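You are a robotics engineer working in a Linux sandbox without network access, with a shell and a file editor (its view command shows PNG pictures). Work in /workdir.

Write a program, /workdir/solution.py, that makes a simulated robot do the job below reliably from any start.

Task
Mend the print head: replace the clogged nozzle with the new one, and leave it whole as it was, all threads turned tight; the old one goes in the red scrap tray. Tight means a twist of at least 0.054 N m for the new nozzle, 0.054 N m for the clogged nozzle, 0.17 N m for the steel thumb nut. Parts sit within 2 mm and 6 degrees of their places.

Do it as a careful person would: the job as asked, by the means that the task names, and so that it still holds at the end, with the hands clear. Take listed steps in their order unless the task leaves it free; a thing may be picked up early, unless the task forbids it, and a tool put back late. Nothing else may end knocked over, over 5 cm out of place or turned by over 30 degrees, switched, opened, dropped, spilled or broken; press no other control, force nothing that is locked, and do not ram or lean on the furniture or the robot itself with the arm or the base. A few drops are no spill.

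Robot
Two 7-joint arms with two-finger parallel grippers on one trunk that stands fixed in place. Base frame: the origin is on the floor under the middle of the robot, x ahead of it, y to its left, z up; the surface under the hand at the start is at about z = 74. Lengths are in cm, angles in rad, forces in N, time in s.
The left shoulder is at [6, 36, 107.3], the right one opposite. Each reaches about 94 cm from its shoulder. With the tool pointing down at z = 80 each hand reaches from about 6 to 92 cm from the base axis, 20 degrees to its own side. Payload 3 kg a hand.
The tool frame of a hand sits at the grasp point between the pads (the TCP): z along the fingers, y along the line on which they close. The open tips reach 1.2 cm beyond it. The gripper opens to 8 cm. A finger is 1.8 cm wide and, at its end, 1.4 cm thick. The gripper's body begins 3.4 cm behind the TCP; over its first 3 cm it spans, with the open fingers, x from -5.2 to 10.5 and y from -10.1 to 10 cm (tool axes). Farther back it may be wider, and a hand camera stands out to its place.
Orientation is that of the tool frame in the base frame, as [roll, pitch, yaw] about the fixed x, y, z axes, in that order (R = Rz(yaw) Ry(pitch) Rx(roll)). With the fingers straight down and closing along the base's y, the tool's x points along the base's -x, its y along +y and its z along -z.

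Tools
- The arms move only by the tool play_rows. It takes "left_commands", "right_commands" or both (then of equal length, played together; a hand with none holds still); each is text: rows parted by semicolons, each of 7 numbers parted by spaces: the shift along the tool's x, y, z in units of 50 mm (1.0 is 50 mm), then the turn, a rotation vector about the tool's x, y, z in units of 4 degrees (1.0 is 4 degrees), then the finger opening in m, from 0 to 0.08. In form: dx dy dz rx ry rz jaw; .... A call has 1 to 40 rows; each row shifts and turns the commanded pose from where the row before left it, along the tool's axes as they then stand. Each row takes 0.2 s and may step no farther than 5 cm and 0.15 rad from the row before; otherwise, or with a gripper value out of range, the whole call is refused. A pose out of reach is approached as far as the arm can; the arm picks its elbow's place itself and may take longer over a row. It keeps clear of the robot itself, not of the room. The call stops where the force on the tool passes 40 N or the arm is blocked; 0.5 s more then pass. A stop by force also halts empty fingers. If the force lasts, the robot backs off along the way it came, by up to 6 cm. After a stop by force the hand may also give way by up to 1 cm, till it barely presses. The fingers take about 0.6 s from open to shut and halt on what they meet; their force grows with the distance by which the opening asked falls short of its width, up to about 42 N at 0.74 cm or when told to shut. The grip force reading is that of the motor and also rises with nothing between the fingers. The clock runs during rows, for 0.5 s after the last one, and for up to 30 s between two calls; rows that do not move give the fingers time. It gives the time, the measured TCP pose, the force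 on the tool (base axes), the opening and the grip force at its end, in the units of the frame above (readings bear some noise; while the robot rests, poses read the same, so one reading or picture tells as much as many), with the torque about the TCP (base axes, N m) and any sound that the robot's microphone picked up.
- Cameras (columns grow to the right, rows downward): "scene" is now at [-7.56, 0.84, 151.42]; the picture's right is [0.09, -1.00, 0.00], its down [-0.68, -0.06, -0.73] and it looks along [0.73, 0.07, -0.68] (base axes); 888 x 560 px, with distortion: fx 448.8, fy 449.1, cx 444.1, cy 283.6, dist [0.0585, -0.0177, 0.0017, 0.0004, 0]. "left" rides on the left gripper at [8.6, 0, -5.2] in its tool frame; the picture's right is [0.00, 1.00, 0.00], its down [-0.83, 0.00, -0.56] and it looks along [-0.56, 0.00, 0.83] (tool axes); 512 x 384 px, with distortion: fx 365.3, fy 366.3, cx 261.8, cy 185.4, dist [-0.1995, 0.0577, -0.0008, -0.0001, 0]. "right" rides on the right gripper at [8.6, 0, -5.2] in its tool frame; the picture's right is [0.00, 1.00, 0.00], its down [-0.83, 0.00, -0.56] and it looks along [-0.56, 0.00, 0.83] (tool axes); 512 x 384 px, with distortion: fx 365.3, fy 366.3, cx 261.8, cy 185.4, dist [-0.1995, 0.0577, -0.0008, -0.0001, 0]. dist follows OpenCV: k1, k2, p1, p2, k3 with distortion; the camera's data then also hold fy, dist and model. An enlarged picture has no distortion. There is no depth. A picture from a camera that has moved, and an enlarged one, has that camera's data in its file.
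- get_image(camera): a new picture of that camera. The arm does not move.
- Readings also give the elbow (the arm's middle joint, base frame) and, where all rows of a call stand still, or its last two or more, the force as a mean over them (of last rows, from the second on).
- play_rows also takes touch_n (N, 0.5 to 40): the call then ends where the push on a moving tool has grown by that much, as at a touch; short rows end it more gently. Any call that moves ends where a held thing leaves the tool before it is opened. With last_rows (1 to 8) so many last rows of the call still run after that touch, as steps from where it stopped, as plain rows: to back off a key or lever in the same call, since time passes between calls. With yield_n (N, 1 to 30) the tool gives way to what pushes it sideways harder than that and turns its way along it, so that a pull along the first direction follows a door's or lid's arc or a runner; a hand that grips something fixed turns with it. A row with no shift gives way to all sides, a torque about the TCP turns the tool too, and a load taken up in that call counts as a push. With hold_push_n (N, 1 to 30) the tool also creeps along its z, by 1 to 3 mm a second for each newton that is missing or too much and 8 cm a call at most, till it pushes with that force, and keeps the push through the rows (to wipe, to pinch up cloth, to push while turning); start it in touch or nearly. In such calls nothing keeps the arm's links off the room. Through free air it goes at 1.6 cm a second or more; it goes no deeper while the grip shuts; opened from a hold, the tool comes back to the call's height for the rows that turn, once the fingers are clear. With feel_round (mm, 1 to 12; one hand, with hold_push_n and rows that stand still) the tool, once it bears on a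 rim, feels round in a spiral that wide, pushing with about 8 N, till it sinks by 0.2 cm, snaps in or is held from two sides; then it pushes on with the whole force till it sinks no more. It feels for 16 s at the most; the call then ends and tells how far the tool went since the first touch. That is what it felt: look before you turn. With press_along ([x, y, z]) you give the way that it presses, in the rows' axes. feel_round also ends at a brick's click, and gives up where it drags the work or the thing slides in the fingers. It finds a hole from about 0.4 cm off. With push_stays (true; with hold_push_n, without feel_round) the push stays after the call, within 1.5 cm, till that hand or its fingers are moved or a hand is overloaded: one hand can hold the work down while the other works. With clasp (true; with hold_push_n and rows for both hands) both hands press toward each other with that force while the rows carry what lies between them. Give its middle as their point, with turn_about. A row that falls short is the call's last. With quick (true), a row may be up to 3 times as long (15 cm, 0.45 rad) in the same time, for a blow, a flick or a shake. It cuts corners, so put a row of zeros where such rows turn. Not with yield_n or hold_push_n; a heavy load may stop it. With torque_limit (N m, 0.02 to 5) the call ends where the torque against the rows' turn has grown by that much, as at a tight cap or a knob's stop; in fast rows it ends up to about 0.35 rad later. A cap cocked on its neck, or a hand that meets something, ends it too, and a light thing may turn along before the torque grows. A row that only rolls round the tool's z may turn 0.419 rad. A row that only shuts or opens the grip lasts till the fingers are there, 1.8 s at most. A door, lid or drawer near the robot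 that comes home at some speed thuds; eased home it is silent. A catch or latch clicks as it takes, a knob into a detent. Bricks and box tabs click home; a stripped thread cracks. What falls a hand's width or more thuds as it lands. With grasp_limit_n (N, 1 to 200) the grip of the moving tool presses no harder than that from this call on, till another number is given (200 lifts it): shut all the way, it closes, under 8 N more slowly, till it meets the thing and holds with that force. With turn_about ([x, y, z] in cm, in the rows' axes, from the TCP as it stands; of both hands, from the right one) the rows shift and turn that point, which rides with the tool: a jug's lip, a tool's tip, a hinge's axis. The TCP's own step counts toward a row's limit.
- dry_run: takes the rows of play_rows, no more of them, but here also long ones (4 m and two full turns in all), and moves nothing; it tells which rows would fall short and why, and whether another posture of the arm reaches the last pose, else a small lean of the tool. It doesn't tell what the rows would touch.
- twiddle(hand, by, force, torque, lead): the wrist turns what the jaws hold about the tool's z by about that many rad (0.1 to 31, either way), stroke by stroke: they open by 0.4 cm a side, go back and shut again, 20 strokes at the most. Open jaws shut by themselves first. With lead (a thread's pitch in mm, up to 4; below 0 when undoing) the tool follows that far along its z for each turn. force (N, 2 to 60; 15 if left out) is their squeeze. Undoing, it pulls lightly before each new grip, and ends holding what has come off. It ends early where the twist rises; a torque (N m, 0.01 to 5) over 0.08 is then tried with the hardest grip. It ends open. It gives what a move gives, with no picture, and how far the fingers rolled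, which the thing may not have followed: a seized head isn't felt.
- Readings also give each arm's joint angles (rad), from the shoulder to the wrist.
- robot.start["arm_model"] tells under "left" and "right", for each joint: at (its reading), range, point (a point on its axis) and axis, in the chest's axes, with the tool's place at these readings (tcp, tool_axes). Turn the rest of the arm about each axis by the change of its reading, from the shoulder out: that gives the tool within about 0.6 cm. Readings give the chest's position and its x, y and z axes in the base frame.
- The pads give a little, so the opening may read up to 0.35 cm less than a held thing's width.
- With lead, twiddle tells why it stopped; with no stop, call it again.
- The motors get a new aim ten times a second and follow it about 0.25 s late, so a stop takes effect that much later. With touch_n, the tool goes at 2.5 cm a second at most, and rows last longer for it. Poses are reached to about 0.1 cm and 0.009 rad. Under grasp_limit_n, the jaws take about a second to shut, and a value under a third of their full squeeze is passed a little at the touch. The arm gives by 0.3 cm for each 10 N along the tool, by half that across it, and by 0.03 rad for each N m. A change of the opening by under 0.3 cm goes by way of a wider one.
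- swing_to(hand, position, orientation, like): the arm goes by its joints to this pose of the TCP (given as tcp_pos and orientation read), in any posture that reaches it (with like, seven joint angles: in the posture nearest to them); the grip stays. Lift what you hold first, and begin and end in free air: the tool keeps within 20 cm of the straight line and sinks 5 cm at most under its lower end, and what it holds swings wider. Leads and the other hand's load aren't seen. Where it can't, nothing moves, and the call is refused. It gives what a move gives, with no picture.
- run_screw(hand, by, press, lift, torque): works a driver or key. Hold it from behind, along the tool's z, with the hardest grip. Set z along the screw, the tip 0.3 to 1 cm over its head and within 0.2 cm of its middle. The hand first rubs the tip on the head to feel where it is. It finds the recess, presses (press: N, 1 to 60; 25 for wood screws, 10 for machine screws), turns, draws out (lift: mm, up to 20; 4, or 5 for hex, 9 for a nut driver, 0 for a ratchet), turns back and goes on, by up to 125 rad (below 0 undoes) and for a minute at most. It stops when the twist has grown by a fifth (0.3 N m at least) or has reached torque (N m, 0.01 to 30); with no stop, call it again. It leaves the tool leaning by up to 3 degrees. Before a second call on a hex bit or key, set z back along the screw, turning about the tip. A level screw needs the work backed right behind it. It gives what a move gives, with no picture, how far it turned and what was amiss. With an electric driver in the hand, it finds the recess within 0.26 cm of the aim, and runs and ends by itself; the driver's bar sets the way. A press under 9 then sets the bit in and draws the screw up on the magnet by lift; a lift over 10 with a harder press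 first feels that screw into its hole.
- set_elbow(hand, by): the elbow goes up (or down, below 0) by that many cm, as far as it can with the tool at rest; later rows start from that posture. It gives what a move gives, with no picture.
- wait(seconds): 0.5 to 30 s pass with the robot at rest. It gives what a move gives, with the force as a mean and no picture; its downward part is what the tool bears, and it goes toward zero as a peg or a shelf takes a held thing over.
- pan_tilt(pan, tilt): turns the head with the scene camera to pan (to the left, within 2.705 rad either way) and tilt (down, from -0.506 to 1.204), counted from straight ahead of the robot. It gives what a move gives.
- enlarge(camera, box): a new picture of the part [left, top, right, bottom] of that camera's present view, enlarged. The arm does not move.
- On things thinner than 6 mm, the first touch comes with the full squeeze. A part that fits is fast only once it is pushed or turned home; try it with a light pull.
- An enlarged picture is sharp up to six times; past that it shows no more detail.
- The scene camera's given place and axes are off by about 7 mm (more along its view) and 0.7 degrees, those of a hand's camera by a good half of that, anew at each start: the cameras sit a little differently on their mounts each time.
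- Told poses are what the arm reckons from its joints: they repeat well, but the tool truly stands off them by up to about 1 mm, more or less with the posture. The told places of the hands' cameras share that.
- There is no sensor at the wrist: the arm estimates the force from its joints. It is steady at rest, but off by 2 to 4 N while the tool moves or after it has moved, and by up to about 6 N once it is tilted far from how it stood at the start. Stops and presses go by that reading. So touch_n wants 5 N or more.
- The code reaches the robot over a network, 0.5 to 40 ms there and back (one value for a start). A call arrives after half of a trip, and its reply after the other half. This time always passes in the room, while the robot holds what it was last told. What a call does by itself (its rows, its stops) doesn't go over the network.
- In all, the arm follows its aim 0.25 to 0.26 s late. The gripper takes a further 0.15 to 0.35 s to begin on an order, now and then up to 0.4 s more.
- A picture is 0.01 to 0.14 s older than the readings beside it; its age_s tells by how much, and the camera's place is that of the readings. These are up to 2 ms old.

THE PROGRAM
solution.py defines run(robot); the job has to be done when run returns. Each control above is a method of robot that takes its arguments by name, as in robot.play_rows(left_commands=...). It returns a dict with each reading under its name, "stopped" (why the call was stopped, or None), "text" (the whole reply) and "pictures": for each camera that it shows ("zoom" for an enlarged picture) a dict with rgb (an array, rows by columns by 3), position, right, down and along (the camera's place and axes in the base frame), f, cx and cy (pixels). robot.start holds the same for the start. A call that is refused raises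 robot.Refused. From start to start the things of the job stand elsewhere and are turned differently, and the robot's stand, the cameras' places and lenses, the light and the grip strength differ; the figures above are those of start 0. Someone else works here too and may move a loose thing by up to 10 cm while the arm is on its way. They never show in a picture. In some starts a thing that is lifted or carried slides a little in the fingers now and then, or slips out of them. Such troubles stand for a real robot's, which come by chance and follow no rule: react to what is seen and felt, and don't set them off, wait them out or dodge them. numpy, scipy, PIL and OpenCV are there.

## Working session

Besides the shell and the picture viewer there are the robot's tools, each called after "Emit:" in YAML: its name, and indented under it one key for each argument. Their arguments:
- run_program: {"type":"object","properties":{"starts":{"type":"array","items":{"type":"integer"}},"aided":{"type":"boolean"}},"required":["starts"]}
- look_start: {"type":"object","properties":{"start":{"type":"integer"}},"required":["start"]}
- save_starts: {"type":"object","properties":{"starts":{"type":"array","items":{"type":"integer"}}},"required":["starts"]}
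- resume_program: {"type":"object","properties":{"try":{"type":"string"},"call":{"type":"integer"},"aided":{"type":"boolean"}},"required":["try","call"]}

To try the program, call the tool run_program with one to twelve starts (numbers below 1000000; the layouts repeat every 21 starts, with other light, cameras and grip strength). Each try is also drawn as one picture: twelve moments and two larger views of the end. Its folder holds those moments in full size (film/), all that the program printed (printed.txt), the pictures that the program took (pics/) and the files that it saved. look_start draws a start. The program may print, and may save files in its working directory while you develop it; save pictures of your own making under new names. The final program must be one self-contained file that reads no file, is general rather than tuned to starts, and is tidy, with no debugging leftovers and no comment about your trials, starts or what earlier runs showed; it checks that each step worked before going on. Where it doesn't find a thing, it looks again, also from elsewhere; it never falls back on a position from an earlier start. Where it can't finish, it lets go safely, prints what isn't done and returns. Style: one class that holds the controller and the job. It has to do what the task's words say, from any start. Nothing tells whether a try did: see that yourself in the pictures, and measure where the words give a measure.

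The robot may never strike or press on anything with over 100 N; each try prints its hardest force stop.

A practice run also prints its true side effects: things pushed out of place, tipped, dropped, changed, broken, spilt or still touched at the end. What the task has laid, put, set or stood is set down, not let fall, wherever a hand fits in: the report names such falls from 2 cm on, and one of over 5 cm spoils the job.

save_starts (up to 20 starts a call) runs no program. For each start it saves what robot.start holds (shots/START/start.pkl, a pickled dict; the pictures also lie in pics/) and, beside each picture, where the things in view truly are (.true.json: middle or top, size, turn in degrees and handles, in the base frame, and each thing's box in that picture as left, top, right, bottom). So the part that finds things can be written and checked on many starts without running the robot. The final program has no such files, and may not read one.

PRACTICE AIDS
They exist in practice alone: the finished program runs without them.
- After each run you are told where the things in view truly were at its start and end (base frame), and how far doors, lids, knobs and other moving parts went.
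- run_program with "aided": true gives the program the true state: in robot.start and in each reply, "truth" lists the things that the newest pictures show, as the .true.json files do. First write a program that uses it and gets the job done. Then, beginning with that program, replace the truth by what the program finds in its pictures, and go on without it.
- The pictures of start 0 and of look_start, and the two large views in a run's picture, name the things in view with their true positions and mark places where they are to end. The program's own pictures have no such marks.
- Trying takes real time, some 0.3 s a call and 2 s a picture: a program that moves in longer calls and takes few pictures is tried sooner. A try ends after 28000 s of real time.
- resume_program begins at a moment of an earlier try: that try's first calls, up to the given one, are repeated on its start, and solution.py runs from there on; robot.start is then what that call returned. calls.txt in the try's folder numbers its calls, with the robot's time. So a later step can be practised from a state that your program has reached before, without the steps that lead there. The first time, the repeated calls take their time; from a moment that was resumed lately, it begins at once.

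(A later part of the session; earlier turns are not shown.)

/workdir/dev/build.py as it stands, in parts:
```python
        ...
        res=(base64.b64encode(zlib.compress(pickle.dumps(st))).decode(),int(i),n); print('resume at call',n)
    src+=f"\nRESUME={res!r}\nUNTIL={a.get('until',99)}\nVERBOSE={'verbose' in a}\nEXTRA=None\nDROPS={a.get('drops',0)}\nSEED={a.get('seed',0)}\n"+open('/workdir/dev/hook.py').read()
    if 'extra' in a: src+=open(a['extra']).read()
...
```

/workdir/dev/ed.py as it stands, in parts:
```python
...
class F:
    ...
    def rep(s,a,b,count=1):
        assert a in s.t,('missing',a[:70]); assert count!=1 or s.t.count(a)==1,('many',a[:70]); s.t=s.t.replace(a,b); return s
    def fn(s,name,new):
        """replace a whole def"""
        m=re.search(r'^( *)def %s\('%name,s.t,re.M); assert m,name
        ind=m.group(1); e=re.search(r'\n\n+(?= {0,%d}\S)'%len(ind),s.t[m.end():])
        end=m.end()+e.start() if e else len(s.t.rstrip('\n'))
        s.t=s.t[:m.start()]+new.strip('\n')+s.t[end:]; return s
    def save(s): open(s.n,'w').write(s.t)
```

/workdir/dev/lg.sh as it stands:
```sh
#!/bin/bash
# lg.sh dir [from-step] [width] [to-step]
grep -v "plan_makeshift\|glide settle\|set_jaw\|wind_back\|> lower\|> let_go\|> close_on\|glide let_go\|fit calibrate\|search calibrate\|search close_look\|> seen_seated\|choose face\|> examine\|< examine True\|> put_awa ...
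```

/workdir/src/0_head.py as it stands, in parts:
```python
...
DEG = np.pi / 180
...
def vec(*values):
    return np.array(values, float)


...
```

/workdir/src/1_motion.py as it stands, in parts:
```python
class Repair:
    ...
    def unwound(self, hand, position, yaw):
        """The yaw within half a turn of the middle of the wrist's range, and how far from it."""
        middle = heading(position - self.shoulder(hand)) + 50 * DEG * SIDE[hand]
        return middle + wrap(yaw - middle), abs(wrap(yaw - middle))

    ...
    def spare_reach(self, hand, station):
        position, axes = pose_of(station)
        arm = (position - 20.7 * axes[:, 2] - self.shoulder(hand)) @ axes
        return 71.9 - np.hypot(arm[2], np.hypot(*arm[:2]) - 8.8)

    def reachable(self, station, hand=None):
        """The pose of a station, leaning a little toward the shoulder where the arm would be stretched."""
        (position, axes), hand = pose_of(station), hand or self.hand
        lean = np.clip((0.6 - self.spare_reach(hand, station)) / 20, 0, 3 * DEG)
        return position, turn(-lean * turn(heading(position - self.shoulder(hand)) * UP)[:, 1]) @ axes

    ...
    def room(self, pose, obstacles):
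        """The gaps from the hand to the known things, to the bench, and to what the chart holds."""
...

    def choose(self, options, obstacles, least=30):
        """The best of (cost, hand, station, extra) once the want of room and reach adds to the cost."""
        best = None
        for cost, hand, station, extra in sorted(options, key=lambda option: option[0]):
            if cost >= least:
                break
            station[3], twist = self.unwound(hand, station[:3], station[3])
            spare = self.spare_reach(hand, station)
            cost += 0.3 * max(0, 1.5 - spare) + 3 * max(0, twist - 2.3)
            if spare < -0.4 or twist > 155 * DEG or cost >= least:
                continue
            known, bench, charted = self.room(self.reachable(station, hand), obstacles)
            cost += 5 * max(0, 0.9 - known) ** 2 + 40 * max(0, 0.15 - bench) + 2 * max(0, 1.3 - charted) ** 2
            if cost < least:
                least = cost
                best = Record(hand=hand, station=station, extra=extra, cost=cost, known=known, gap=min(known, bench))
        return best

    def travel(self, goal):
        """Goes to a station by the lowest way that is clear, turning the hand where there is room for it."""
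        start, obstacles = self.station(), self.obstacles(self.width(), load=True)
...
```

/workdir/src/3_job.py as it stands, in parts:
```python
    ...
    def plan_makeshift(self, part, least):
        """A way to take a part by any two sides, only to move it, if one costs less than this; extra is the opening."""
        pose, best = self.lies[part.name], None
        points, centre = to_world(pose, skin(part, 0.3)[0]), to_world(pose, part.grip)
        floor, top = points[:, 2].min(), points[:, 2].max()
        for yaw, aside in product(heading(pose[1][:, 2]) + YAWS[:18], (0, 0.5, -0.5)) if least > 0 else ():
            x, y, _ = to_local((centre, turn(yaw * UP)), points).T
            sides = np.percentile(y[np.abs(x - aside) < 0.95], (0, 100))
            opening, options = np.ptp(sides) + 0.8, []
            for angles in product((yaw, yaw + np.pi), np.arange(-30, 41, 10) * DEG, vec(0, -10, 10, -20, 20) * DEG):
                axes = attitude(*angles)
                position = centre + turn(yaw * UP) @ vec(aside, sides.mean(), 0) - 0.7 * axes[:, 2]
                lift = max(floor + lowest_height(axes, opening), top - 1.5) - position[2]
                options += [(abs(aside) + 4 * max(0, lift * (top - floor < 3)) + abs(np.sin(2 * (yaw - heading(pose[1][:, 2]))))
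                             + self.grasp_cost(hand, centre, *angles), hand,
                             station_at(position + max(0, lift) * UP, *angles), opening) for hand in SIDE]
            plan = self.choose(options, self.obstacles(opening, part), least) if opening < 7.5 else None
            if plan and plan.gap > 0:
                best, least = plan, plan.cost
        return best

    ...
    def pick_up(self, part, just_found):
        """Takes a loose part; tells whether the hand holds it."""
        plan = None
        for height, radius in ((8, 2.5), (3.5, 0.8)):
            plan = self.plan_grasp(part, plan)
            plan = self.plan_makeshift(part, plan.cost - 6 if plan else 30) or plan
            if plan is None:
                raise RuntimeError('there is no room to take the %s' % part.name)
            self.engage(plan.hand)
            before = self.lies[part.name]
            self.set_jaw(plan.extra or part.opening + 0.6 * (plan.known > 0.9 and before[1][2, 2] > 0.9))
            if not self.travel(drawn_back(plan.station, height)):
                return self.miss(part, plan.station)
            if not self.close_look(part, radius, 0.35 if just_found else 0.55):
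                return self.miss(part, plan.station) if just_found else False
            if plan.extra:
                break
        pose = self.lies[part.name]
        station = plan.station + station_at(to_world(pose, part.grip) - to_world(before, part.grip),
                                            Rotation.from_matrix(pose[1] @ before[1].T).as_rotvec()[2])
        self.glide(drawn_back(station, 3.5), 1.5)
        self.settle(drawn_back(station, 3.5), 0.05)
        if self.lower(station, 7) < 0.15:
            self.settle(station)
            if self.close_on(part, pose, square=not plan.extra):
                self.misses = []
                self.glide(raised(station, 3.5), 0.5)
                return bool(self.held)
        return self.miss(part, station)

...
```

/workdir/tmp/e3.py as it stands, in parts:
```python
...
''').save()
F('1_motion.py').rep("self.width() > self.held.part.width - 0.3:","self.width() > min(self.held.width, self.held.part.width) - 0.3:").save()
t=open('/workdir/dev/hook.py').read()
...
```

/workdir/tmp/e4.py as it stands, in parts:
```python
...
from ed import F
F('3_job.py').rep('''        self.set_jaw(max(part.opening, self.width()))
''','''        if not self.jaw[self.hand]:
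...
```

Emit:
run_program:
  starts: [44,47,52,53,54,56,58,61,62,63]
  aided: true

```text
start 44: the program ran to its end; ended at 918 s after 449 calls; force stops 1, the hardest at 40 N; side effects: none; picture: runs/039_start44/film.png
truly, at the start (base frame, cm): cooling duct middle [76.4, -9.8, 81.2], turned -90.0 degrees; new nozzle middle [92.1, -30.4, 76.0], turned -131.0 degrees; silicone heater cover middle [76.0, -9.0, 80.7], turned -90.0 degrees; steel thumb nut middle [76.0, -14.0, 81.5], turned -90.0 degrees; clogged nozzle middle [76.0, -9.0, 80.4], turned -90.0 degrees; red scrap tray top [77.0, 6.5, 74.4], turned -90.0 degrees; red scrap tray middle [77.0, 6.5, 75.2], turned -90.0 degrees; printed plant pot middle [65.0, -39.0, 76.4], turned -90.0 degrees; printed impeller middle [65.0, -48.0, 75.3], turned -70.0 degrees
truly, at the end (base frame, cm): cooling duct middle [76.4, -9.8, 81.2], turned -90.0 degrees; new nozzle middle [76.0, -9.0, 80.4], turned -124.0 degrees; silicone heater cover middle [76.0, -9.0, 80.7], turned -96.0 degrees; steel thumb nut middle [76.0, -14.0, 81.5], turned 157.0 degrees; clogged nozzle middle [76.7, 6.2, 75.1], turned 89.0 degrees; red scrap tray top [77.0, 6.5, 74.4], turned -90.0 degrees; printed plant pot middle [65.0, -39.0, 76.4], turned -90.0 degrees
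truly, parts that move: small shipping carton left top flap turns from 90 (shut) to 0 (open) degrees: 0 at the start, 0 to 0 on the way, 0 at the end; small shipping carton left wall turns from 90 (shut) to 0 (open) degrees: 2 at the start, 2 to 2 on the way, 2 at the end; small shipping carton front top flap turns from 90 (shut) to 0 (open) degrees: 0 at the start, 0 to 0 on the way, 0 at the end; small shipping carton left bottom flap turns from 90 (shut) to 0 (open) degrees: 0 at the start, 0 to 0 on the way, 0 at the end
{'drops': 2, 'injected': 2, 'finds': 4, 'misses': 1, 'parks': 4, 'setins': 6, 'makeshifts': 1}
done #449 t918 real 1028

start 47: the program ran to its end; ended at 900 s after 485 calls; force stops 0; side effects: none; picture: runs/039_start47/film.png
truly, at the start (base frame, cm): cooling duct middle [61.0, -16.5, 81.2], turned -45.0 degrees; new nozzle middle [86.5, -19.0, 76.0], turned -90.0 degrees; silicone heater cover middle [60.1, -16.3, 80.7], turned -45.0 degrees; steel thumb nut middle [63.6, -19.8, 81.5], turned -45.0 degrees; clogged nozzle middle [60.1, -16.3, 80.4], turned -45.0 degrees; red scrap tray top [72.6, -10.5, 74.4], turned -67.0 degrees; leaflet middle [84.2, 4.2, 87.3], turned -44.0 degrees; red scrap tray middle [72.6, -10.5, 75.2], turned -67.0 degrees; printed plant pot middle [73.5, -45.3, 76.4], turned -45.0 degrees
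truly, at the end (base frame, cm): cooling duct middle [59.6, 0.4, 75.0], turned -28.0 degrees; new nozzle middle [60.1, -16.3, 80.4], turned -75.0 degrees; silicone heater cover middle [46.2, -13.6, 75.1], turned -41.0 degrees; steel thumb nut middle [50.7, -7.3, 74.9], turned 8.0 degrees; clogged nozzle middle [71.6, -10.4, 75.1], turned 111.0 degrees; red scrap tray top [72.6, -10.5, 74.4], turned -67.0 degrees
truly, parts that move: small shipping carton left top flap turns from 90 (shut) to 0 (open) degrees: 0 at the start, 0 to 0 on the way, 0 at the end; small shipping carton left wall turns from 90 (shut) to 0 (open) degrees: 2 at the start, 2 to 2 on the way, 2 at the end; small shipping carton front top flap turns from 90 (shut) to 0 (open) degrees: 0 at the start, 0 to 0 on the way, 0 at the end
FAILED put on the heater cover #481 RuntimeError('the heater cover does not go into its seat')
{'drops': 2, 'injected': 1, 'finds': 12, 'parks': 14, 'setins': 12, 'makeshifts': 12}

start 52: the program ran to its end; ended at 1542 s after 718 calls; force stops 0; side effects: none; picture: runs/039_start52/film.png
truly, at the start (base frame, cm): cooling duct middle [76.4, 5.2, 81.2], turned -90.0 degrees; silicone heater cover middle [76.0, 6.0, 80.7], turned -90.0 degrees; steel thumb nut middle [76.0, 1.0, 81.5], turned -90.0 degrees; clogged nozzle middle [76.0, 6.0, 80.4], turned -90.0 degrees; red scrap tray top [77.0, 21.5, 74.4], turned -90.0 degrees; printed plant pot middle [65.0, -24.0, 76.4], turned -90.0 degrees; printed impeller middle [65.0, -33.0, 75.3], turned -70.0 degrees; shipping label middle [84.2, -29.3, 81.5], turned -45.0 degrees
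truly, at the end (base frame, cm): cooling duct middle [76.4, 5.3, 81.2], turned -90.0 degrees; silicone heater cover middle [76.0, 6.0, 80.7], turned -103.0 degrees; steel thumb nut middle [70.9, -6.6, 74.9], turned -17.0 degrees; clogged nozzle middle [76.6, 20.9, 75.2], turned 152.0 degrees; red scrap tray top [77.0, 21.5, 74.4], turned -90.0 degrees; small shipping carton left bottom flap middle [64.5, -48.0, 74.8], turned to 0.0 degrees (shut 90.0, open 0.0)
truly, parts that move: small shipping carton left bottom flap turns from 90 (shut) to 0 (open) degrees: 0 at the start, 0 to 0 on the way, 0 at the end; small shipping carton left wall turns from 90 (shut) to 0 (open) degrees: 2 at the start, 2 to 2 on the way, 2 at the end; small shipping carton left top flap turns from 90 (shut) to 0 (open) degrees: 0 at the start, 0 to 0 on the way, 0 at the end; small shipping carton front bottom flap turns from 90 (shut) to 0 (open) degrees: 0 at the start, 0 to 0 on the way, 0 at the end
FAILED put on the thumb nut #714 RuntimeError('the thumb nut does not go into its seat')
{'drops': 2, 'injected': 2, 'finds': 14, 'parks': 16, 'setins': 16, 'makeshifts': 12}

start 53: the program ran to its end; ended at 905 s after 449 calls; force stops 0; side effects: none; picture: runs/039_start53/film.png
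truly, at the start (base frame, cm): cooling duct middle [76.4, 5.2, 81.2], turned -90.0 degrees; new nozzle middle [75.8, -14.4, 76.0], turned -143.0 degrees; silicone heater cover middle [76.0, 6.0, 80.7], turned -90.0 degrees; steel thumb nut middle [76.0, 1.0, 81.5], turned -90.0 degrees; clogged nozzle middle [76.0, 6.0, 80.4], turned -90.0 degrees; red scrap tray top [77.0, 21.5, 74.4], turned -90.0 degrees; printed plant pot middle [65.0, -24.0, 76.4], turned -90.0 degrees; shipping label middle [84.2, -29.3, 81.5], turned -45.0 degrees; printed impeller middle [65.0, -33.0, 75.3], turned -70.0 degrees; red scrap tray middle [77.0, 21.5, 75.2], turned -90.0 degrees; label feeder middle [86.1, -27.4, 77.7], turned -45.0 degrees; small shipping carton left bottom flap middle [64.5, -48.0, 74.8], turned to 0.0 degrees (shut 90.0, open 0.0); small shipping carton left wall middle [73.0, -48.0, 74.8], turned to 2.0 degrees (shut 90.0, open 0.0)
truly, at the end (base frame, cm): cooling duct middle [76.4, 5.3, 81.2], turned -90.0 degrees; new nozzle middle [76.0, 6.0, 80.4], turned 114.0 degrees; silicone heater cover middle [76.0, 6.0, 80.7], turned -90.0 degrees; steel thumb nut middle [76.0, 1.0, 81.5], turned -103.0 degrees; clogged nozzle middle [77.6, 21.4, 75.2], turned 153.0 degrees; red scrap tray top [77.0, 21.5, 74.4], turned -90.0 degrees
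truly, parts that move: small shipping carton left bottom flap turns from 90 (shut) to 0 (open) degrees: 0 at the start, 0 to 0 on the way, 0 at the end; small shipping carton left wall turns from 90 (shut) to 0 (open) degrees: 2 at the start, 2 to 2 on the way, 2 at the end; small shipping carton left top flap turns from 90 (shut) to 0 (open) degrees: 0 at the start, 0 to 0 on the way, 0 at the end; small shipping carton front top flap turns from 90 (shut) to 0 (open) degrees: 0 at the start, 0 to 0 on the way, 0 at the end
{'drops': 3, 'injected': 3, 'finds': 4, 'parks': 5, 'setins': 8, 'makeshifts': 2}
done #449 t905 real 932

start 54: the program ran to its end; ended at 1194 s after 493 calls; force stops 0; side effects: none; picture: runs/039_start54/film.png
truly, at the start (base frame, cm): cooling duct middle [68.0, -9.4, 81.2], turned -45.0 degrees; new nozzle middle [85.3, -11.5, 76.0], turned 30.0 degrees; silicone heater cover middle [67.2, -9.2, 80.7], turned -45.0 degrees; steel thumb nut middle [70.7, -12.7, 81.5], turned -45.0 degrees; clogged nozzle middle [67.2, -9.2, 80.4], turned -45.0 degrees; red scrap tray top [75.8, -3.2, 74.4], turned 131.0 degrees
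truly, at the end (base frame, cm): cooling duct middle [63.6, 6.7, 75.0], turned -106.0 degrees; new nozzle middle [67.2, -9.2, 80.4], turned 30.0 degrees; silicone heater cover middle [67.2, -9.2, 80.7], turned -10.0 degrees; steel thumb nut middle [56.5, -1.4, 74.9], turned 22.0 degrees; clogged nozzle middle [74.1, -3.5, 75.1], turned 107.0 degrees; red scrap tray top [75.8, -3.3, 74.4], turned 131.0 degrees
truly, parts that move: small shipping carton left top flap turns from 90 (shut) to 0 (open) degrees: 0 at the start, 0 to 0 on the way, 0 at the end; small shipping carton left wall turns from 90 (shut) to 0 (open) degrees: 2 at the start, 2 to 2 on the way, 2 at the end; small shipping carton front top flap turns from 90 (shut) to 0 (open) degrees: 0 at the start, 0 to 0 on the way, 0 at the end
FAILED put on the cooling duct #490 RuntimeError('the cooling duct does not go into its seat')
{'drops': 2, 'injected': 1, 'finds': 12, 'parks': 14, 'setins': 13, 'makeshifts': 12}

start 56: the program ran to its end; ended at 541 s after 233 calls; force stops 0; side effects: none; picture: runs/039_start56/film.png
truly, at the start (base frame, cm): cooling duct middle [76.4, 5.2, 81.2], turned -90.0 degrees; new nozzle middle [92.4, -13.4, 76.0], turned -5.0 degrees; silicone heater cover middle [76.0, 6.0, 80.7], turned -90.0 degrees; steel thumb nut middle [76.0, 1.0, 81.5], turned -90.0 degrees; clogged nozzle middle [76.0, 6.0, 80.4], turned -90.0 degrees; red scrap tray top [77.0, 21.5, 74.4], turned -90.0 degrees; printed plant pot middle [65.0, -24.0, 76.4], turned -90.0 degrees; printed impeller middle [65.0, -33.0, 75.3], turned -70.0 degrees; shipping label middle [84.2, -29.3, 81.5], turned -45.0 degrees; small shipping carton left bottom flap middle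 [64.5, -48.0, 74.8], turned to 0.0 degrees (shut 90.0, open 0.0); label feeder middle [86.1, -27.4, 77.7], turned -45.0 degrees; small shipping carton left wall middle [73.0, -48.0, 74.8], turned to 2.0 degrees (shut 90.0, open 0.0); small shipping carton front bottom flap middle [64.1, -51.5, 74.2], turned to 0.0 degrees (shut 90.0, open 0.0); small shipping carton middle [73.0, -51.5, 74.2], turned -90.0 degrees; small shipping carton left top flap middle [81.5, -48.0, 74.8], turned to 0.0 degrees (shut 90.0, open 0.0)
truly, at the end (base frame, cm): cooling duct middle [62.3, 5.0, 75.0], turned -91.0 degrees; new nozzle middle [95.3, 7.9, 74.8], turned 173.0 degrees; silicone heater cover middle [66.7, 14.5, 75.1], turned -90.0 degrees; steel thumb nut middle [69.3, -4.1, 74.9], turned -9.0 degrees; clogged nozzle middle [77.4, 21.9, 75.2], turned 150.0 degrees; red scrap tray top [77.0, 21.5, 74.4], turned -90.0 degrees
truly, parts that move: small shipping carton left bottom flap turns from 90 (shut) to 0 (open) degrees: 0 at the start, 0 to 0 on the way, 0 at the end; small shipping carton left wall turns from 90 (shut) to 0 (open) degrees: 2 at the start, 2 to 2 on the way, 2 at the end; small shipping carton front bottom flap turns from 90 (shut) to 0 (open) degrees: 0 at the start, 0 to 0 on the way, 0 at the end; small shipping carton left top flap turns from 90 (shut) to 0 (open) degrees: 0 at the start, 0 to 0 on the way, 0 at the end; small shipping carton front top flap turns from 90 (shut) to 0 (open) degrees: 0 at the start, 0 to 0 on the way, 0 at the end
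FAILED put on the new nozzle #229 RuntimeError('there is no room to take the new nozzle')
{'drops': 3, 'injected': 1, 'finds': 3, 'parks': 3, 'setins': 1}

start 58: the program ran to its end; ended at 850 s after 458 calls; force stops 0; side effects: none; picture: runs/039_start58/film.png
truly, at the start (base frame, cm): cooling duct middle [68.0, -9.4, 81.2], turned -45.0 degrees; new nozzle middle [78.2, -3.0, 76.0], turned -101.0 degrees; silicone heater cover middle [67.2, -9.2, 80.7], turned -45.0 degrees; steel thumb nut middle [70.7, -12.7, 81.5], turned -45.0 degrees; clogged nozzle middle [67.2, -9.2, 80.4], turned -45.0 degrees; red scrap tray top [56.9, 2.5, 74.4], turned -45.0 degrees; red scrap tray middle [56.9, 2.5, 75.2], turned -45.0 degrees; leaflet middle [86.9, 10.2, 87.3], turned -38.0 degrees
truly, at the end (base frame, cm): cooling duct middle [68.1, -9.4, 81.2], turned -45.0 degrees; new nozzle middle [67.2, -9.2, 80.4], turned -142.0 degrees; silicone heater cover middle [67.2, -9.2, 80.7], turned -60.0 degrees; steel thumb nut middle [70.7, -12.7, 81.5], turned -9.0 degrees; clogged nozzle middle [56.3, 2.9, 75.1], turned 120.0 degrees; red scrap tray top [56.9, 2.5, 74.4], turned -45.0 degrees
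truly, parts that move: small shipping carton left wall turns from 90 (shut) to 0 (open) degrees: 2 at the start, 2 to 2 on the way, 2 at the end; small shipping carton left bottom flap turns from 90 (shut) to 0 (open) degrees: 0 at the start, 0 to 0 on the way, 0 at the end; small shipping carton left top flap turns from 90 (shut) to 0 (open) degrees: 0 at the start, 0 to 0 on the way, 0 at the end; small shipping carton front top flap turns from 90 (shut) to 0 (open) degrees: 0 at the start, 0 to 0 on the way, 0 at the end
{'drops': 1, 'injected': 2, 'finds': 4, 'parks': 6, 'setins': 8, 'presses': 1, 'reach': 4}
done #458 t850 real 785

start 61: the program ran to its end; ended at 937 s after 502 calls; force stops 0; side effects: none; picture: runs/039_start61/film.png
truly, at the start (base frame, cm): cooling duct middle [75.1, -2.3, 81.2], turned -45.0 degrees; new nozzle middle [68.6, -8.3, 76.0], turned 176.0 degrees; silicone heater cover middle [74.2, -2.1, 80.7], turned -45.0 degrees; steel thumb nut middle [77.8, -5.7, 81.5], turned -45.0 degrees; clogged nozzle middle [74.2, -2.1, 80.4], turned -45.0 degrees; red scrap tray top [64.0, 9.5, 74.4], turned -45.0 degrees; red scrap tray middle [64.0, 9.5, 75.2], turned -45.0 degrees
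truly, at the end (base frame, cm): 
truly, parts that move: small shipping carton left wall turns from 90 (shut) to 0 (open) degrees: 2 at the start, 2 to 2 on the way, 2 at the end; small shipping carton left bottom flap turns from 90 (shut) to 0 (open) degrees: 0 at the start, 0 to 0 on the way, 0 at the end; small shipping carton left top flap turns from 90 (shut) to 0 (open) degrees: 0 at the start, 0 to 0 on the way, 0 at the end
FAILED put on the heater cover #498 RuntimeError('the heater cover does not go into its seat')
{'drops': 2, 'injected': 2, 'finds': 12, 'parks': 14, 'setins': 14, 'makeshifts': 11}

start 62: the program ran to its end; ended at 763 s after 376 calls; force stops 0; side effects: none; picture: runs/039_start62/film.png
truly, at the start (base frame, cm): cooling duct middle [81.4, 10.2, 81.2], turned -90.0 degrees; new nozzle middle [77.3, 12.3, 76.6], turned -53.0 degrees; silicone heater cover middle [81.0, 11.0, 80.7], turned -90.0 degrees; steel thumb nut middle [81.0, 6.0, 81.5], turned -90.0 degrees; clogged nozzle middle [81.0, 11.0, 80.4], turned -90.0 degrees; red scrap tray top [82.0, 26.5, 74.4], turned -90.0 degrees; printed plant pot middle [70.0, -19.0, 76.4], turned -90.0 degrees; printed impeller middle [70.0, -28.0, 75.3], turned -70.0 degrees; red scrap tray middle [82.0, 26.5, 75.2], turned -90.0 degrees; small shipping carton left bottom flap middle [69.5, -43.0, 74.8], turned to 0.0 degrees (shut 90.0, open 0.0); shipping label middle [89.2, -24.3, 81.5], turned -45.0 degrees
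truly, at the end (base frame, cm): cooling duct middle [81.4, 10.3, 81.2], turned -90.0 degrees; new nozzle middle [81.0, 11.0, 80.4], turned -53.0 degrees; silicone heater cover middle [81.0, 11.0, 80.7], turned -94.0 degrees; steel thumb nut middle [81.0, 6.0, 81.5], turned -29.0 degrees; clogged nozzle middle [81.8, 25.6, 75.1], turned 171.0 degrees; red scrap tray top [82.0, 26.5, 74.4], turned -90.0 degrees
truly, parts that move: small shipping carton left bottom flap turns from 90 (shut) to 0 (open) degrees: 0 at the start, 0 to 0 on the way, 0 at the end; small shipping carton left wall turns from 90 (shut) to 0 (open) degrees: 2 at the start, 2 to 2 on the way, 2 at the end; small shipping carton left top flap turns from 90 (shut) to 0 (open) degrees: 0 at the start, 0 to 0 on the way, 0 at the end
{'drops': 1, 'injected': 1, 'finds': 2, 'parks': 3, 'setins': 5}
done #376 t763 real 839

start 63: the program ran to its end; ended at 760 s after 377 calls; force stops 0; side effects: none; picture: runs/039_start63/film.png
truly, at the start (base frame, cm): cooling duct middle [76.4, 0.2, 81.2], turned -90.0 degrees; new nozzle middle [66.3, -16.8, 76.0], turned -162.0 degrees; silicone heater cover middle [76.0, 1.0, 80.7], turned -90.0 degrees; steel thumb nut middle [76.0, -4.0, 81.5], turned -90.0 degrees; clogged nozzle middle [76.0, 1.0, 80.4], turned -90.0 degrees; red scrap tray top [77.0, 16.5, 74.4], turned -90.0 degrees; red scrap tray middle [77.0, 16.5, 75.2], turned -90.0 degrees; printed plant pot middle [65.0, -29.0, 76.4], turned -90.0 degrees; printed impeller middle [65.0, -38.0, 75.3], turned -70.0 degrees
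truly, at the end (base frame, cm): cooling duct middle [76.4, 0.2, 81.2], turned -90.0 degrees; new nozzle middle [76.0, 1.0, 80.4], turned -156.0 degrees; silicone heater cover middle [76.0, 1.0, 80.7], turned -147.0 degrees; steel thumb nut middle [76.0, -4.0, 81.5], turned -19.0 degrees; clogged nozzle middle [76.4, 16.4, 75.2], turned 91.0 degrees; red scrap tray top [77.0, 16.6, 74.4], turned -90.0 degrees; printed impeller middle [65.0, -38.0, 75.3], turned -70.0 degrees; printed plant pot middle [65.0, -29.0, 76.4], turned -90.0 degrees
truly, parts that move: small shipping carton left bottom flap turns from 90 (shut) to 0 (open) degrees: 0 at the start, 0 to 0 on the way, 0 at the end; small shipping carton left wall turns from 90 (shut) to 0 (open) degrees: 2 at the start, 2 to 2 on the way, 2 at the end; small shipping carton left top flap turns from 90 (shut) to 0 (open) degrees: 0 at the start, 0 to 0 on the way, 0 at the end; small shipping carton front bottom flap turns from 90 (shut) to 0 (open) degrees: 0 at the start, 0 to 0 on the way, 0 at the end
{'drops': 3, 'injected': 3, 'finds': 3, 'parks': 3, 'setins': 5, 'presses': 1}
done #377 t760 real 815
```

```bash
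cd /workdir; for r in 47 52 54 61; do echo "--- $r"; dev/lg.sh 039_start$r "" 160 | grep "DROPPED\|INJECT\|stance\|plan_grasp\|MAKESHIFT" | grep -B4 -m1 MAKESHIFT; done; echo; echo --- 56; dev/lg.sh 039_start56 "" 170 | grep -v "search verify" | grep -A30 "^== 5" | head -40; grep -B3 -A1 DROPPED runs/039_start56/log.txt runs/039_start47/log.txt runs/039_start54/log.txt | grep "DROPPED\|INJECT\|carry" | cut -c6-150
```

```text
--- 47
 DROPPED #116 {'COVER': array([51.86, -14.72, 81.6])}
 stance COVER [123, 125] 0.9 [52.2 -17.9 75.1] yaw 90 tilt 180.0 TRUE ([52.2, -17.9, 75.1], -65.0, 180)
 choose plan_grasp 9504 right [86.3 -18.7 77.2] yaw 60 pitch 0 roll 20 cost 2.2 room [0.4 1.2 1.0] spare 2.3
 choose plan_grasp 7416 right [52.0 -18.2 75.6] yaw 60 pitch -30 roll 0 cost 11.5 room [1.0 0.1 3. ] spare 34.6
 MAKESHIFT right [52.0 -17.9 75.5] [21.1 -10. 0. ] open 3.4 cost 0.5 [0.9 0.2 3. ]
--- 52
 choose plan_grasp 90 left [65.0 -6.4 76.0] yaw -90 pitch 0 roll 0 cost 0.0 room [3. 0.8 3. ] spare 7.1
 choose plan_grasp 90 left [65.1 -6.5 76.0] yaw -90 pitch 0 roll 0 cost 0.0 room [3. 0.8 3. ] spare 7.0
 choose plan_grasp 1512 left [74.0 -2.1 75.6] yaw -150 pitch 50 roll 0 cost 18.7 room [-0.2 0.1 2.5] spare 6.3
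 choose plan_grasp 72 left [74.2 -2.0 75.6] yaw -145 pitch 50 roll 0 cost 18.7 room [-0.2 0.1 1.7] spare 5.2
 MAKESHIFT left [74.3 -2.5 76.0] [-82.0 10. -10. ] open 3.2 cost 6.0 [0.6 0.1 1.1]
--- 54
 choose plan_grasp 9504 right [85.0 -11.5 77.5 ] yaw 10 pitch -20 roll 0 cost 1.0 room [1.2 1.9 1.7 ] spare 3.1
 choose plan_grasp 9432 right [61.9 3.9 76.0] yaw 90 pitch 0 roll 0 cost 0.0 room [0.9 0.8 3. ] spare 11.1
 choose plan_grasp 144 right [71.2 4.3 75.5] yaw 68 pitch -10 roll 0 cost 22.3 room [-0.6 0.1 2.9] spare 5.6
 choose plan_grasp 90 right [71.2 4.4 75.9] yaw 68 pitch -5 roll 5 cost 18.3 room [-0.3 0.1 2.9] spare 5.4
 MAKESHIFT right [71.1 4.8 75.6] [93.5 -10. 0. ] open 5.9 cost 3.8 [0.4 0.2 0.2]
--- 61
 DROPPED #257 {'COVER': array([74.33, -2.13, 84.2])}
 stance COVER [260, 262] 0.0 [77.7 -4.0 75.1] yaw -50 tilt 90.0 TRUE ([68.9, -11.0, 75.1], 5.0, 180)
 stance COVER [267, 269] 0.9 [68.8 -11.1 75.1] yaw 90 tilt 180.0 TRUE ([68.9, -11.0, 75.1], 5.0, 180)
 choose plan_grasp 7416 right [68.7 -11.3 75.6] yaw 70 pitch -30 roll 0 cost 11.2 room [2.9 0.1 3. ] spare 17.0
 MAKESHIFT right [68.8 -11.2 75.5] [99.5 -10. 0. ] open 3.4 cost 0.1 [0.9 0.2 3. ]

--- 56
== 5 put on the NEW #198 t465 real 594
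 choose plan_grasp 9504 right [91.3 -13.8 77.4 ] yaw 30 pitch -30 roll 10 cost 10.1 room [3. 1.3 0.1] spare -0.0
 choose plan_grasp 252 right [91.7 -13.5 77.4] yaw 30 pitch -35 roll 10 cost 8.0 room [3. 1.0 0.0] spare 0.2
 fit look NEW v204 0.8 [92.2 -13.4 76.1 ] yaw -90 tilt 0.0 TRUE ([92.4, -13.4, 76.0], -5.0, 0)
 choose plan_grasp 243 right [91.7 -13.5 77.4] yaw 30 pitch -35 roll 10 cost 7.9 room [3. 1.0 0.0] spare 0.2
 fit look NEW v207 0.8 [91.9 -13.5 76.1 ] yaw -90 tilt 0.0 TRUE ([92.4, -13.4, 76.0], -5.0, 0)
 choose set_in 36 right [75.8 5.9 82.7] yaw 30 pitch -36 roll 0 cost 0.1 room [0.7 6.6 3. ] spare 8.4
 INJECT NEW [78.2 2.9 83.9]
 DROPPED #214 {'NEW': array([76.29, 6.14, 83.6])}
 < set_in False
 > find #214 t497 NEW
 stance NEW [217, 219] 0.0 [77.1 5.9 79.3] yaw -180 tilt 90.0 TRUE ([95.3, 7.9, 74.8], 173.0, 90)
 < examine False
 scan NEW v221 1 ['0.3 [95.2 8.0 74.7] yaw -190 tilt 90.0'] TRUE ([95.3, 7.9, 74.8], 173.0, 90)
 scan NEW v222 1 ['0.4 [95.2 7.9 74.7] yaw -190 tilt 90.0'] TRUE ([95.3, 7.9, 74.8], 173.0, 90)
 stance NEW [227, 229] 0.8 [95.5 8.1 74.9] yaw -99 tilt 90.0 TRUE ([95.3, 7.9, 74.8], 173.0, 90)
 choose plan_grasp 56 None
Traceback (most recent call last):
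 File "solution.py", line 1803, in run
 try: step()
 ~~~~^^
 File "solution.py", line 1624, in put_on
 if sought and self.in_seat(part) or (self.held or self.pick_up(part, sought)) and self.set_in():
 ~~~~~~~~~~~~^^^^^^^^^^^^^^
 File "solution.py", line 1755, in f
 r = getattr(Repair, name)(s, *a, **k)
 File "solution.py", line 1327, in pick_up
 raise RuntimeError('there is no room to take the %s' % part.name)
RuntimeError: there is no room to take the NEW

039_start56/log.txt-    carry thumb nut 9 top 86
039_start56/log.txt:  DROPPED #113 {'thumb nut': array([68.16, -4.87, 77.06])}
039_start56/log.txt:  DROPPED #130 {'cooling duct': array([76.63,  6.13, 83.87])}
039_start56/log.txt-    carry new nozzle 13 top 84
039_start56/log.txt-  INJECT new nozzle [78.24  2.91 83.93]
039_start56/log.txt:  DROPPED #214 {'new nozzle': array([76.29,  6.14, 83.68])}
039_start47/log.txt-    carry heater cover 10 top 86
039_start47/log.txt-  INJECT heater cover [ 54.6  -15.24  84.7 ]
039_start47/log.txt:  DROPPED #116 {'heater cover': array([ 51.86, -14.72,  81.65])}
039_start47/log.txt:  DROPPED #280 {'heater cover': array([ 46.35, -13.53,  78.29])}
039_start54/log.txt-    carry cooling duct 11 top 86
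039_start54/log.txt-  INJECT cooling duct [65.92 -3.75 85.97]
039_start54/log.txt:  DROPPED #106 {'cooling duct': array([64.91, -0.77, 83.2 ])}
039_start54/log.txt:  DROPPED #490 {'cooling duct': array([64.01,  8.15, 77.94])}
```

```bash
cd /workdir; cat > tmp/e5.py <<'EOF'
import sys,re; sys.path.insert(0,'/workdir/dev')
from ed import F
F('1_motion.py').fn('choose','''
    def choose(self, options, obstacles, least=30):
        """The best of (cost, hand, station, extra) once the cramp, which is the want of room and reach, adds to the cost."""
        best = None
        for cost, hand, station, extra in sorted(options, key=lambda option: option[0]):
            if cost >= least:
                break
            station[3], twist = self.unwound(hand, station[:3], station[3])
            spare = self.spare_reach(hand, station)
            cramp = 0.3 * max(0, 1.5 - spare) + 3 * max(0, twist - 2.3)
            if spare < -0.4 or twist > 155 * DEG or cost + cramp >= least:
                continue
            known, bench, charted = self.room(self.reachable(station, hand), obstacles)
            cramp += 5 * max(0, 0.9 - known) ** 2 + 40 * max(0, 0.15 - bench) + 2 * max(0, 1.3 - charted) ** 2
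            if cost + cramp < least:
                least = cost + cramp
                best = Record(hand=hand, station=station, extra=extra, cost=least, cramp=cramp, known=known,
                              gap=min(known, bench))
        return best
''').save()
F('3_job.py').rep('''            plan = self.plan_makeshift(part, plan.cost - 6 if plan else 30) or plan
''','''            trouble = plan.cramp + 3 * len(self.misses) if plan else 30
            if trouble > 8:
                plan = self.plan_makeshift(part, trouble - 2) or plan
''').rep("(0, 0.5, -0.5)) if least > 0 else ():","(0, 0.5, -0.5)):").rep("np.arange(-30, 41, 10) * DEG, vec(0, -10","np.arange(-30, 51, 10) * DEG, vec(0, -10").save()
EOF
python3 tmp/e5.py; for r in 52 54; do echo "--- $r"; dev/lg.sh 039_start$r "" 150 | grep "DROPPED\|INJECT\|stance\|plan_grasp\|MAKESHIFT\|choose park" | grep -A7 -m1 MAKESHIFT; done; echo --- 44; dev/lg.sh 039_start44 5 160 6 | grep -v "search verify\|scan\|fit look" | head -50
```

```text
--- 52
 MAKESHIFT left [74.3 -2.5 76.0] [-82.0 10. -10. ] open 3.2 cost 6.0 [0.6 0.1 1.1]
 choose park 3600 left [71.0 -7.2 76.5] yaw -80 pitch 10 roll -10 cost 4.7 room [3. 0.7 1.5] spare 1.7
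 stance NUT [445, 447] 0.7 [71.2 -6.5 75.0] yaw 90 tilt 180.0 
 choose plan_grasp 1512 left [71.2 -6.5 75.7] yaw -10 pitch -30 roll 0 cost 12.6 room [1.6 0.2 3. ] spare 8.8
 choose plan_grasp 90 left [71.2 -6.5 75.7] yaw -15 pitch -30 roll 0 cost 12.2 room [1.0 0.2 3. ] spare 9.0
 MAKESHIFT left [71.2 -6.5 75.4] [6.2 0. 0. ] open 3.2 cost 0.8 [1.4 0.2 3. ]
 choose park 3600 left [71.0 -6.4 75.4] yaw 10 pitch 0 roll -0 cost 4.7 room [2.1 0.1 3. ] spare 2.1
 stance NUT [468, 470] 0.7 [71.1 -6.3 74.9] yaw -270 tilt 180.0 TRUE ([71.0, -6.4, 74.9], -1.0, 180)
--- 54
 MAKESHIFT right [71.1 4.8 75.6] [93.5 -10. 0. ] open 5.9 cost 3.8 [0.4 0.2 0.2]
 choose park 3600 right [63.9 8.4 75.6] yaw 90 pitch -10 roll -0 cost 6.1 room [2.0 0.1 1.9] spare 8.6
 stance DUCT [260, 262] 0.6 [63.5 7.4 75.0] yaw 63 tilt 180.0 TRUE ([63.6, 7.4, 75.0], -117.0, 180)
 choose plan_grasp 92 right [63.8 7.9 75.6] yaw 63 pitch -20 roll 0 cost 9.7 room [0.9 0.1 3. ] spare 12.1
 choose plan_grasp 52 right [63.8 7.9 75.6] yaw 63 pitch -20 roll 0 cost 9.7 room [0.9 0.1 3. ] spare 12.1
 MAKESHIFT right [63.9 8.1 75.4] [75.4 0. 0. ] open 6.0 cost 0.3 [2.7 0.1 2.8]
 choose park 3600 right [63.9 8.1 75.4] yaw 80 pitch 0 roll -0 cost 6.1 room [2.9 0.1 2.2 ] spare 6.9
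 stance DUCT [282, 284] 0.6 [63.7 7.3 75.0] yaw 67 tilt 180.0 TRUE ([63.7, 7.3, 75.0], -113.0, 180)
--- 44
== 5 put on the NEW #157 t375 real 518
 choose plan_grasp 9504 right [91.8 -30.3 77.4 ] yaw 20 pitch -20 roll 20 cost 4.6 room [3. 1.1 0.2] spare 0.9
 choose set_in 36 right [75.8 -8.9 82.8] yaw 30 pitch -17 roll 14 cost 0.2 room [0.6 6.7 3. ] spare 11.5
 fit check_load NEW v170 0.6 [75.9 -9.1 83.0] yaw -84 tilt 0.7 TRUE ([75.9, -9.1, 83.0], -125.0, 9)
 < lower 1.62
 fit check_load NEW v178 0.6 [76.0 -9.1 82.9] yaw -85 tilt 3.1 TRUE ([75.9, -9.0, 83.0], -126.0, 7)
 < lower 1.60
 fit check_load NEW v186 0.5 [76.0 -9.0 83. ] yaw -84 tilt 1.1 TRUE ([75.9, -9.0, 83.0], -126.0, 9)
 < lower 1.61
 fit check_load NEW v194 0.6 [75.9 -9.1 83.0] yaw -84 tilt 1.4 TRUE ([75.9, -9.0, 83.1], -126.0, 9)
 < lower 1.64
 fit check_load NEW v201 0.8 [76.2 -9.2 82.9] yaw -84 tilt 10.9 TRUE ([76.1, -9.2, 83.0], -126.0, 12)
 fit seen_seated NEW v208 0.8 [76.1 -9.0 80.8] yaw -90 tilt 0.2 TRUE ([76.0, -9.0, 80.8], -123.0, 0)
 < set_in True
 > tighten #208 t435 NEW
 fit seen_seated NEW v243 0.9 [76.0 -9.0 80.4] yaw -90 tilt 0.3 TRUE ([76.0, -9.0, 80.4], -124.0, 0)
 < tighten True
== 6 put on the COVER #243 t513 real 614
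```

```bash
cd /workdir; echo --- 58; dev/lg.sh 039_start58 5 200 | grep -v "search verify\|scan\|fit look\|choose plan_grasp [0-9]\{2,3\} " | head -64
```

```text
--- 58
== 5 put on the NEW #149 t324 real 407
 choose plan_grasp 9504 right [78.1 -3.1 77.5] yaw 70 pitch 0 roll 0 cost 0.2 room [2.5 2.2 1.6] spare 0.8
 choose set_in 36 right [67.1 -9.2 82.7] yaw 80 pitch -0 roll 0 cost 0.0 room [0.9 7.5 3. ] spare 13.8
 INJECT NEW [72.0 -6.5 83.7]
 DROPPED #162 {'NEW': array([68.76, -8.31, 83.6])}
 < set_in False
 > find #162 t347 NEW
 stance NEW [165, 167] 0.0 [70.4 -11.7 76.2] yaw 60 tilt 90.0 TRUE ([85.5, -9.3, 74.7], -64.0, 90)
 < examine False
 stance NEW [180, 182] 0.8 [85.4 -9.4 74.8] yaw 25 tilt 90.0 TRUE ([85.5, -9.3, 74.7], -64.0, 90)
 choose set_in 36 None
 < set_in False
 > park #193 t397
 choose park 3600 right [61.7 -19.5 75.6] yaw 190 pitch 25 roll 0 cost 14.8 room [2.9 0.1 3. ] spare 27.2
 < park False
 > find #197 t408 NEW
 stance NEW [203, 205] 0.7 [61.1 -19.4 74.7] yaw 10 tilt 90.0 TRUE ([61.2, -19.4, 74.7], -80.0, 90)
 choose set_in 36 right [66.4 -9.6 81.7] yaw 210 pitch 85 roll 0 cost 2.6 room [0.2 2.8 3. ] spare 23.5
 #218 t441 travel set_in [61.59, -19.45, 83.4] F [3.6, 0.1, -2.1] w 1.3 T 0.0 {'right hand out of reach, approached as far as the arm can': 'row 15 (row 15: joint 2, 5 at its end (1 is at the shoulder
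 fit check_load NEW v221 0.0 [62.4 -18.7 82.9] yaw -61 tilt 24.2 TRUE ([62.5, -18.7, 83.0], -69.0, 24)
 < check_load False
 < set_in False
 > park #221 t443
 choose park 3600 right [61.6 -19.5 75.6] yaw 190 pitch -5 roll 0 cost 14.8 room [0.8 0.3 3. ] spare 19.8
 < park False
 > find #227 t455 NEW
 stance NEW [233, 235] 0.7 [60.8 -19.7 74.7] yaw -168 tilt 90.0 TRUE ([60.9, -19.7, 74.7], -80.0, 90)
 choose set_in 36 right [66.4 -9.6 82.1] yaw 210 pitch 85 roll 0 cost 1.2 room [0.4 3.3 3. ] spare 23.7
 INJECT NEW [63.1 -16.3 83.8]
 #250 t490 travel set_in [61.67, -19.68, 84.0] F [4.2, -2.0, -3.0] w 1.3 T 0.0 {'right hand out of reach, approached as far as the arm can': 'row 15 (row 15: joint 2, 5 at its end (1 is at the shoulde
 < set_in False
 > park #250 t490
 choose park 3600 right [62. -19.4 75.6] yaw 200 pitch -5 roll 0 cost 14.8 room [1. 0.3 3. ] spare 19.3
 < park False
 > find #256 t500 NEW
 stance NEW [262, 264] 0.7 [60.8 -19.6 74.7] yaw 20 tilt 90.0 TRUE ([60.9, -19.6, 74.7], -70.0, 90)
 choose set_in 36 right [66.3 -9.2 82.1] yaw 180 pitch 75 roll -0 cost 1.1 room [0.4 4.2 3. ] spare 23.8
 fit check_load NEW v280 0.8 [67.1 -9.2 83. ] yaw -90 tilt 2.1 TRUE ([67.1, -9.2, 83.0], -142.0, 0)
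 fit seen_seated NEW v287 0.8 [67.1 -9.2 80.9 ] yaw -45 tilt 0.4 TRUE ([67.2, -9.2, 80.8], -142.0, 0)
 < set_in True
 > tighten #287 t545 NEW
 < lower 1.42
 fit seen_seated NEW v326 0.9 [67.1 -9.3 80.4] yaw -45 tilt 0.2 TRUE ([67.2, -9.2, 80.4], -142.0, 0)
 < tighten True
== 6 put on the COVER #326 t630 real 626
 choose plan_grasp 9432 right [72.4 1.6 76.0] yaw 60 pitch 0 roll 0 cost 0.0 room [0.8 0.8 1.6] spare 3.5
 choose set_in 36 right [67.1 -9.3 81.4] yaw 110 pitch -0 roll -0 cost 0.1 room [0.8 6.2 3. ] spare 13.8
 fit check_load COVER v339 0.9 [67.0 -9.1 84.1 ] yaw -50 tilt 0.9 TRUE ([67.1, -9.2, 84.1], -61.0, 0)
 < lower 0.83
 #345 t660 press f [67.19, -9.29, 81.4] F [1.1, -0.9, 0.6] w 2.5 T 0.1 stopped in row 2 (right hand): it sank and bears again, or is held from two sides; the commanded pose is now the measured one {'h
 fit seen_seated COVER v348 0.9 [67.1 -9.2 80.7] yaw -45 tilt 1.8 TRUE ([67.2, -9.2, 80.7], -60.0, 0)
 < set_in True
== 7 put on the DUCT #348 t663 real 653
 choose set_in 1 right [67.4 -8.9 82.2] yaw 135 pitch -0 roll -0 cost 0.0 room [1.5 7. 3. ] spare 13.4
 fit check_load DUCT v362 0.8 [67.9 -9.3 83.8] yaw -45 tilt 0.7 TRUE ([68.0, -9.4, 83.8], -45.0, 0)
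 fit seen_seated DUCT v369 0.8 [68.0 -9.4 81.1] yaw -45 tilt 1.1 TRUE ([68.1, -9.4, 81.2], -45.0, 0)
 < set_in True
== 8 put on the NUT #369 t690 real 676
 choose plan_grasp 8856 right [73.5 -20.5 75.9] yaw 60 pitch 0 roll 0 cost 0.0 room [1.2 0.7 3. ] spare 10.5
 choose set_in 36 right [70.7 -12.7 83.0] yaw 100 pitch -0 roll 0 cost 0.0 room [1.0 7.8 3. ] spare 11.9
 fit check_load NUT v383 0.9 [70.6 -12.7 83.0] yaw -36 tilt 0.6 TRUE ([70.7, -12.8, 83.1], 25.0, 0)
 fit seen_seated NUT v390 0.8 [70.6 -12.7 82.0] yaw -45 tilt 0.8 TRUE ([70.7, -12.7, 82.0], 25.0, 0)
 < set_in True
 > tighten #390 t716 NUT
```

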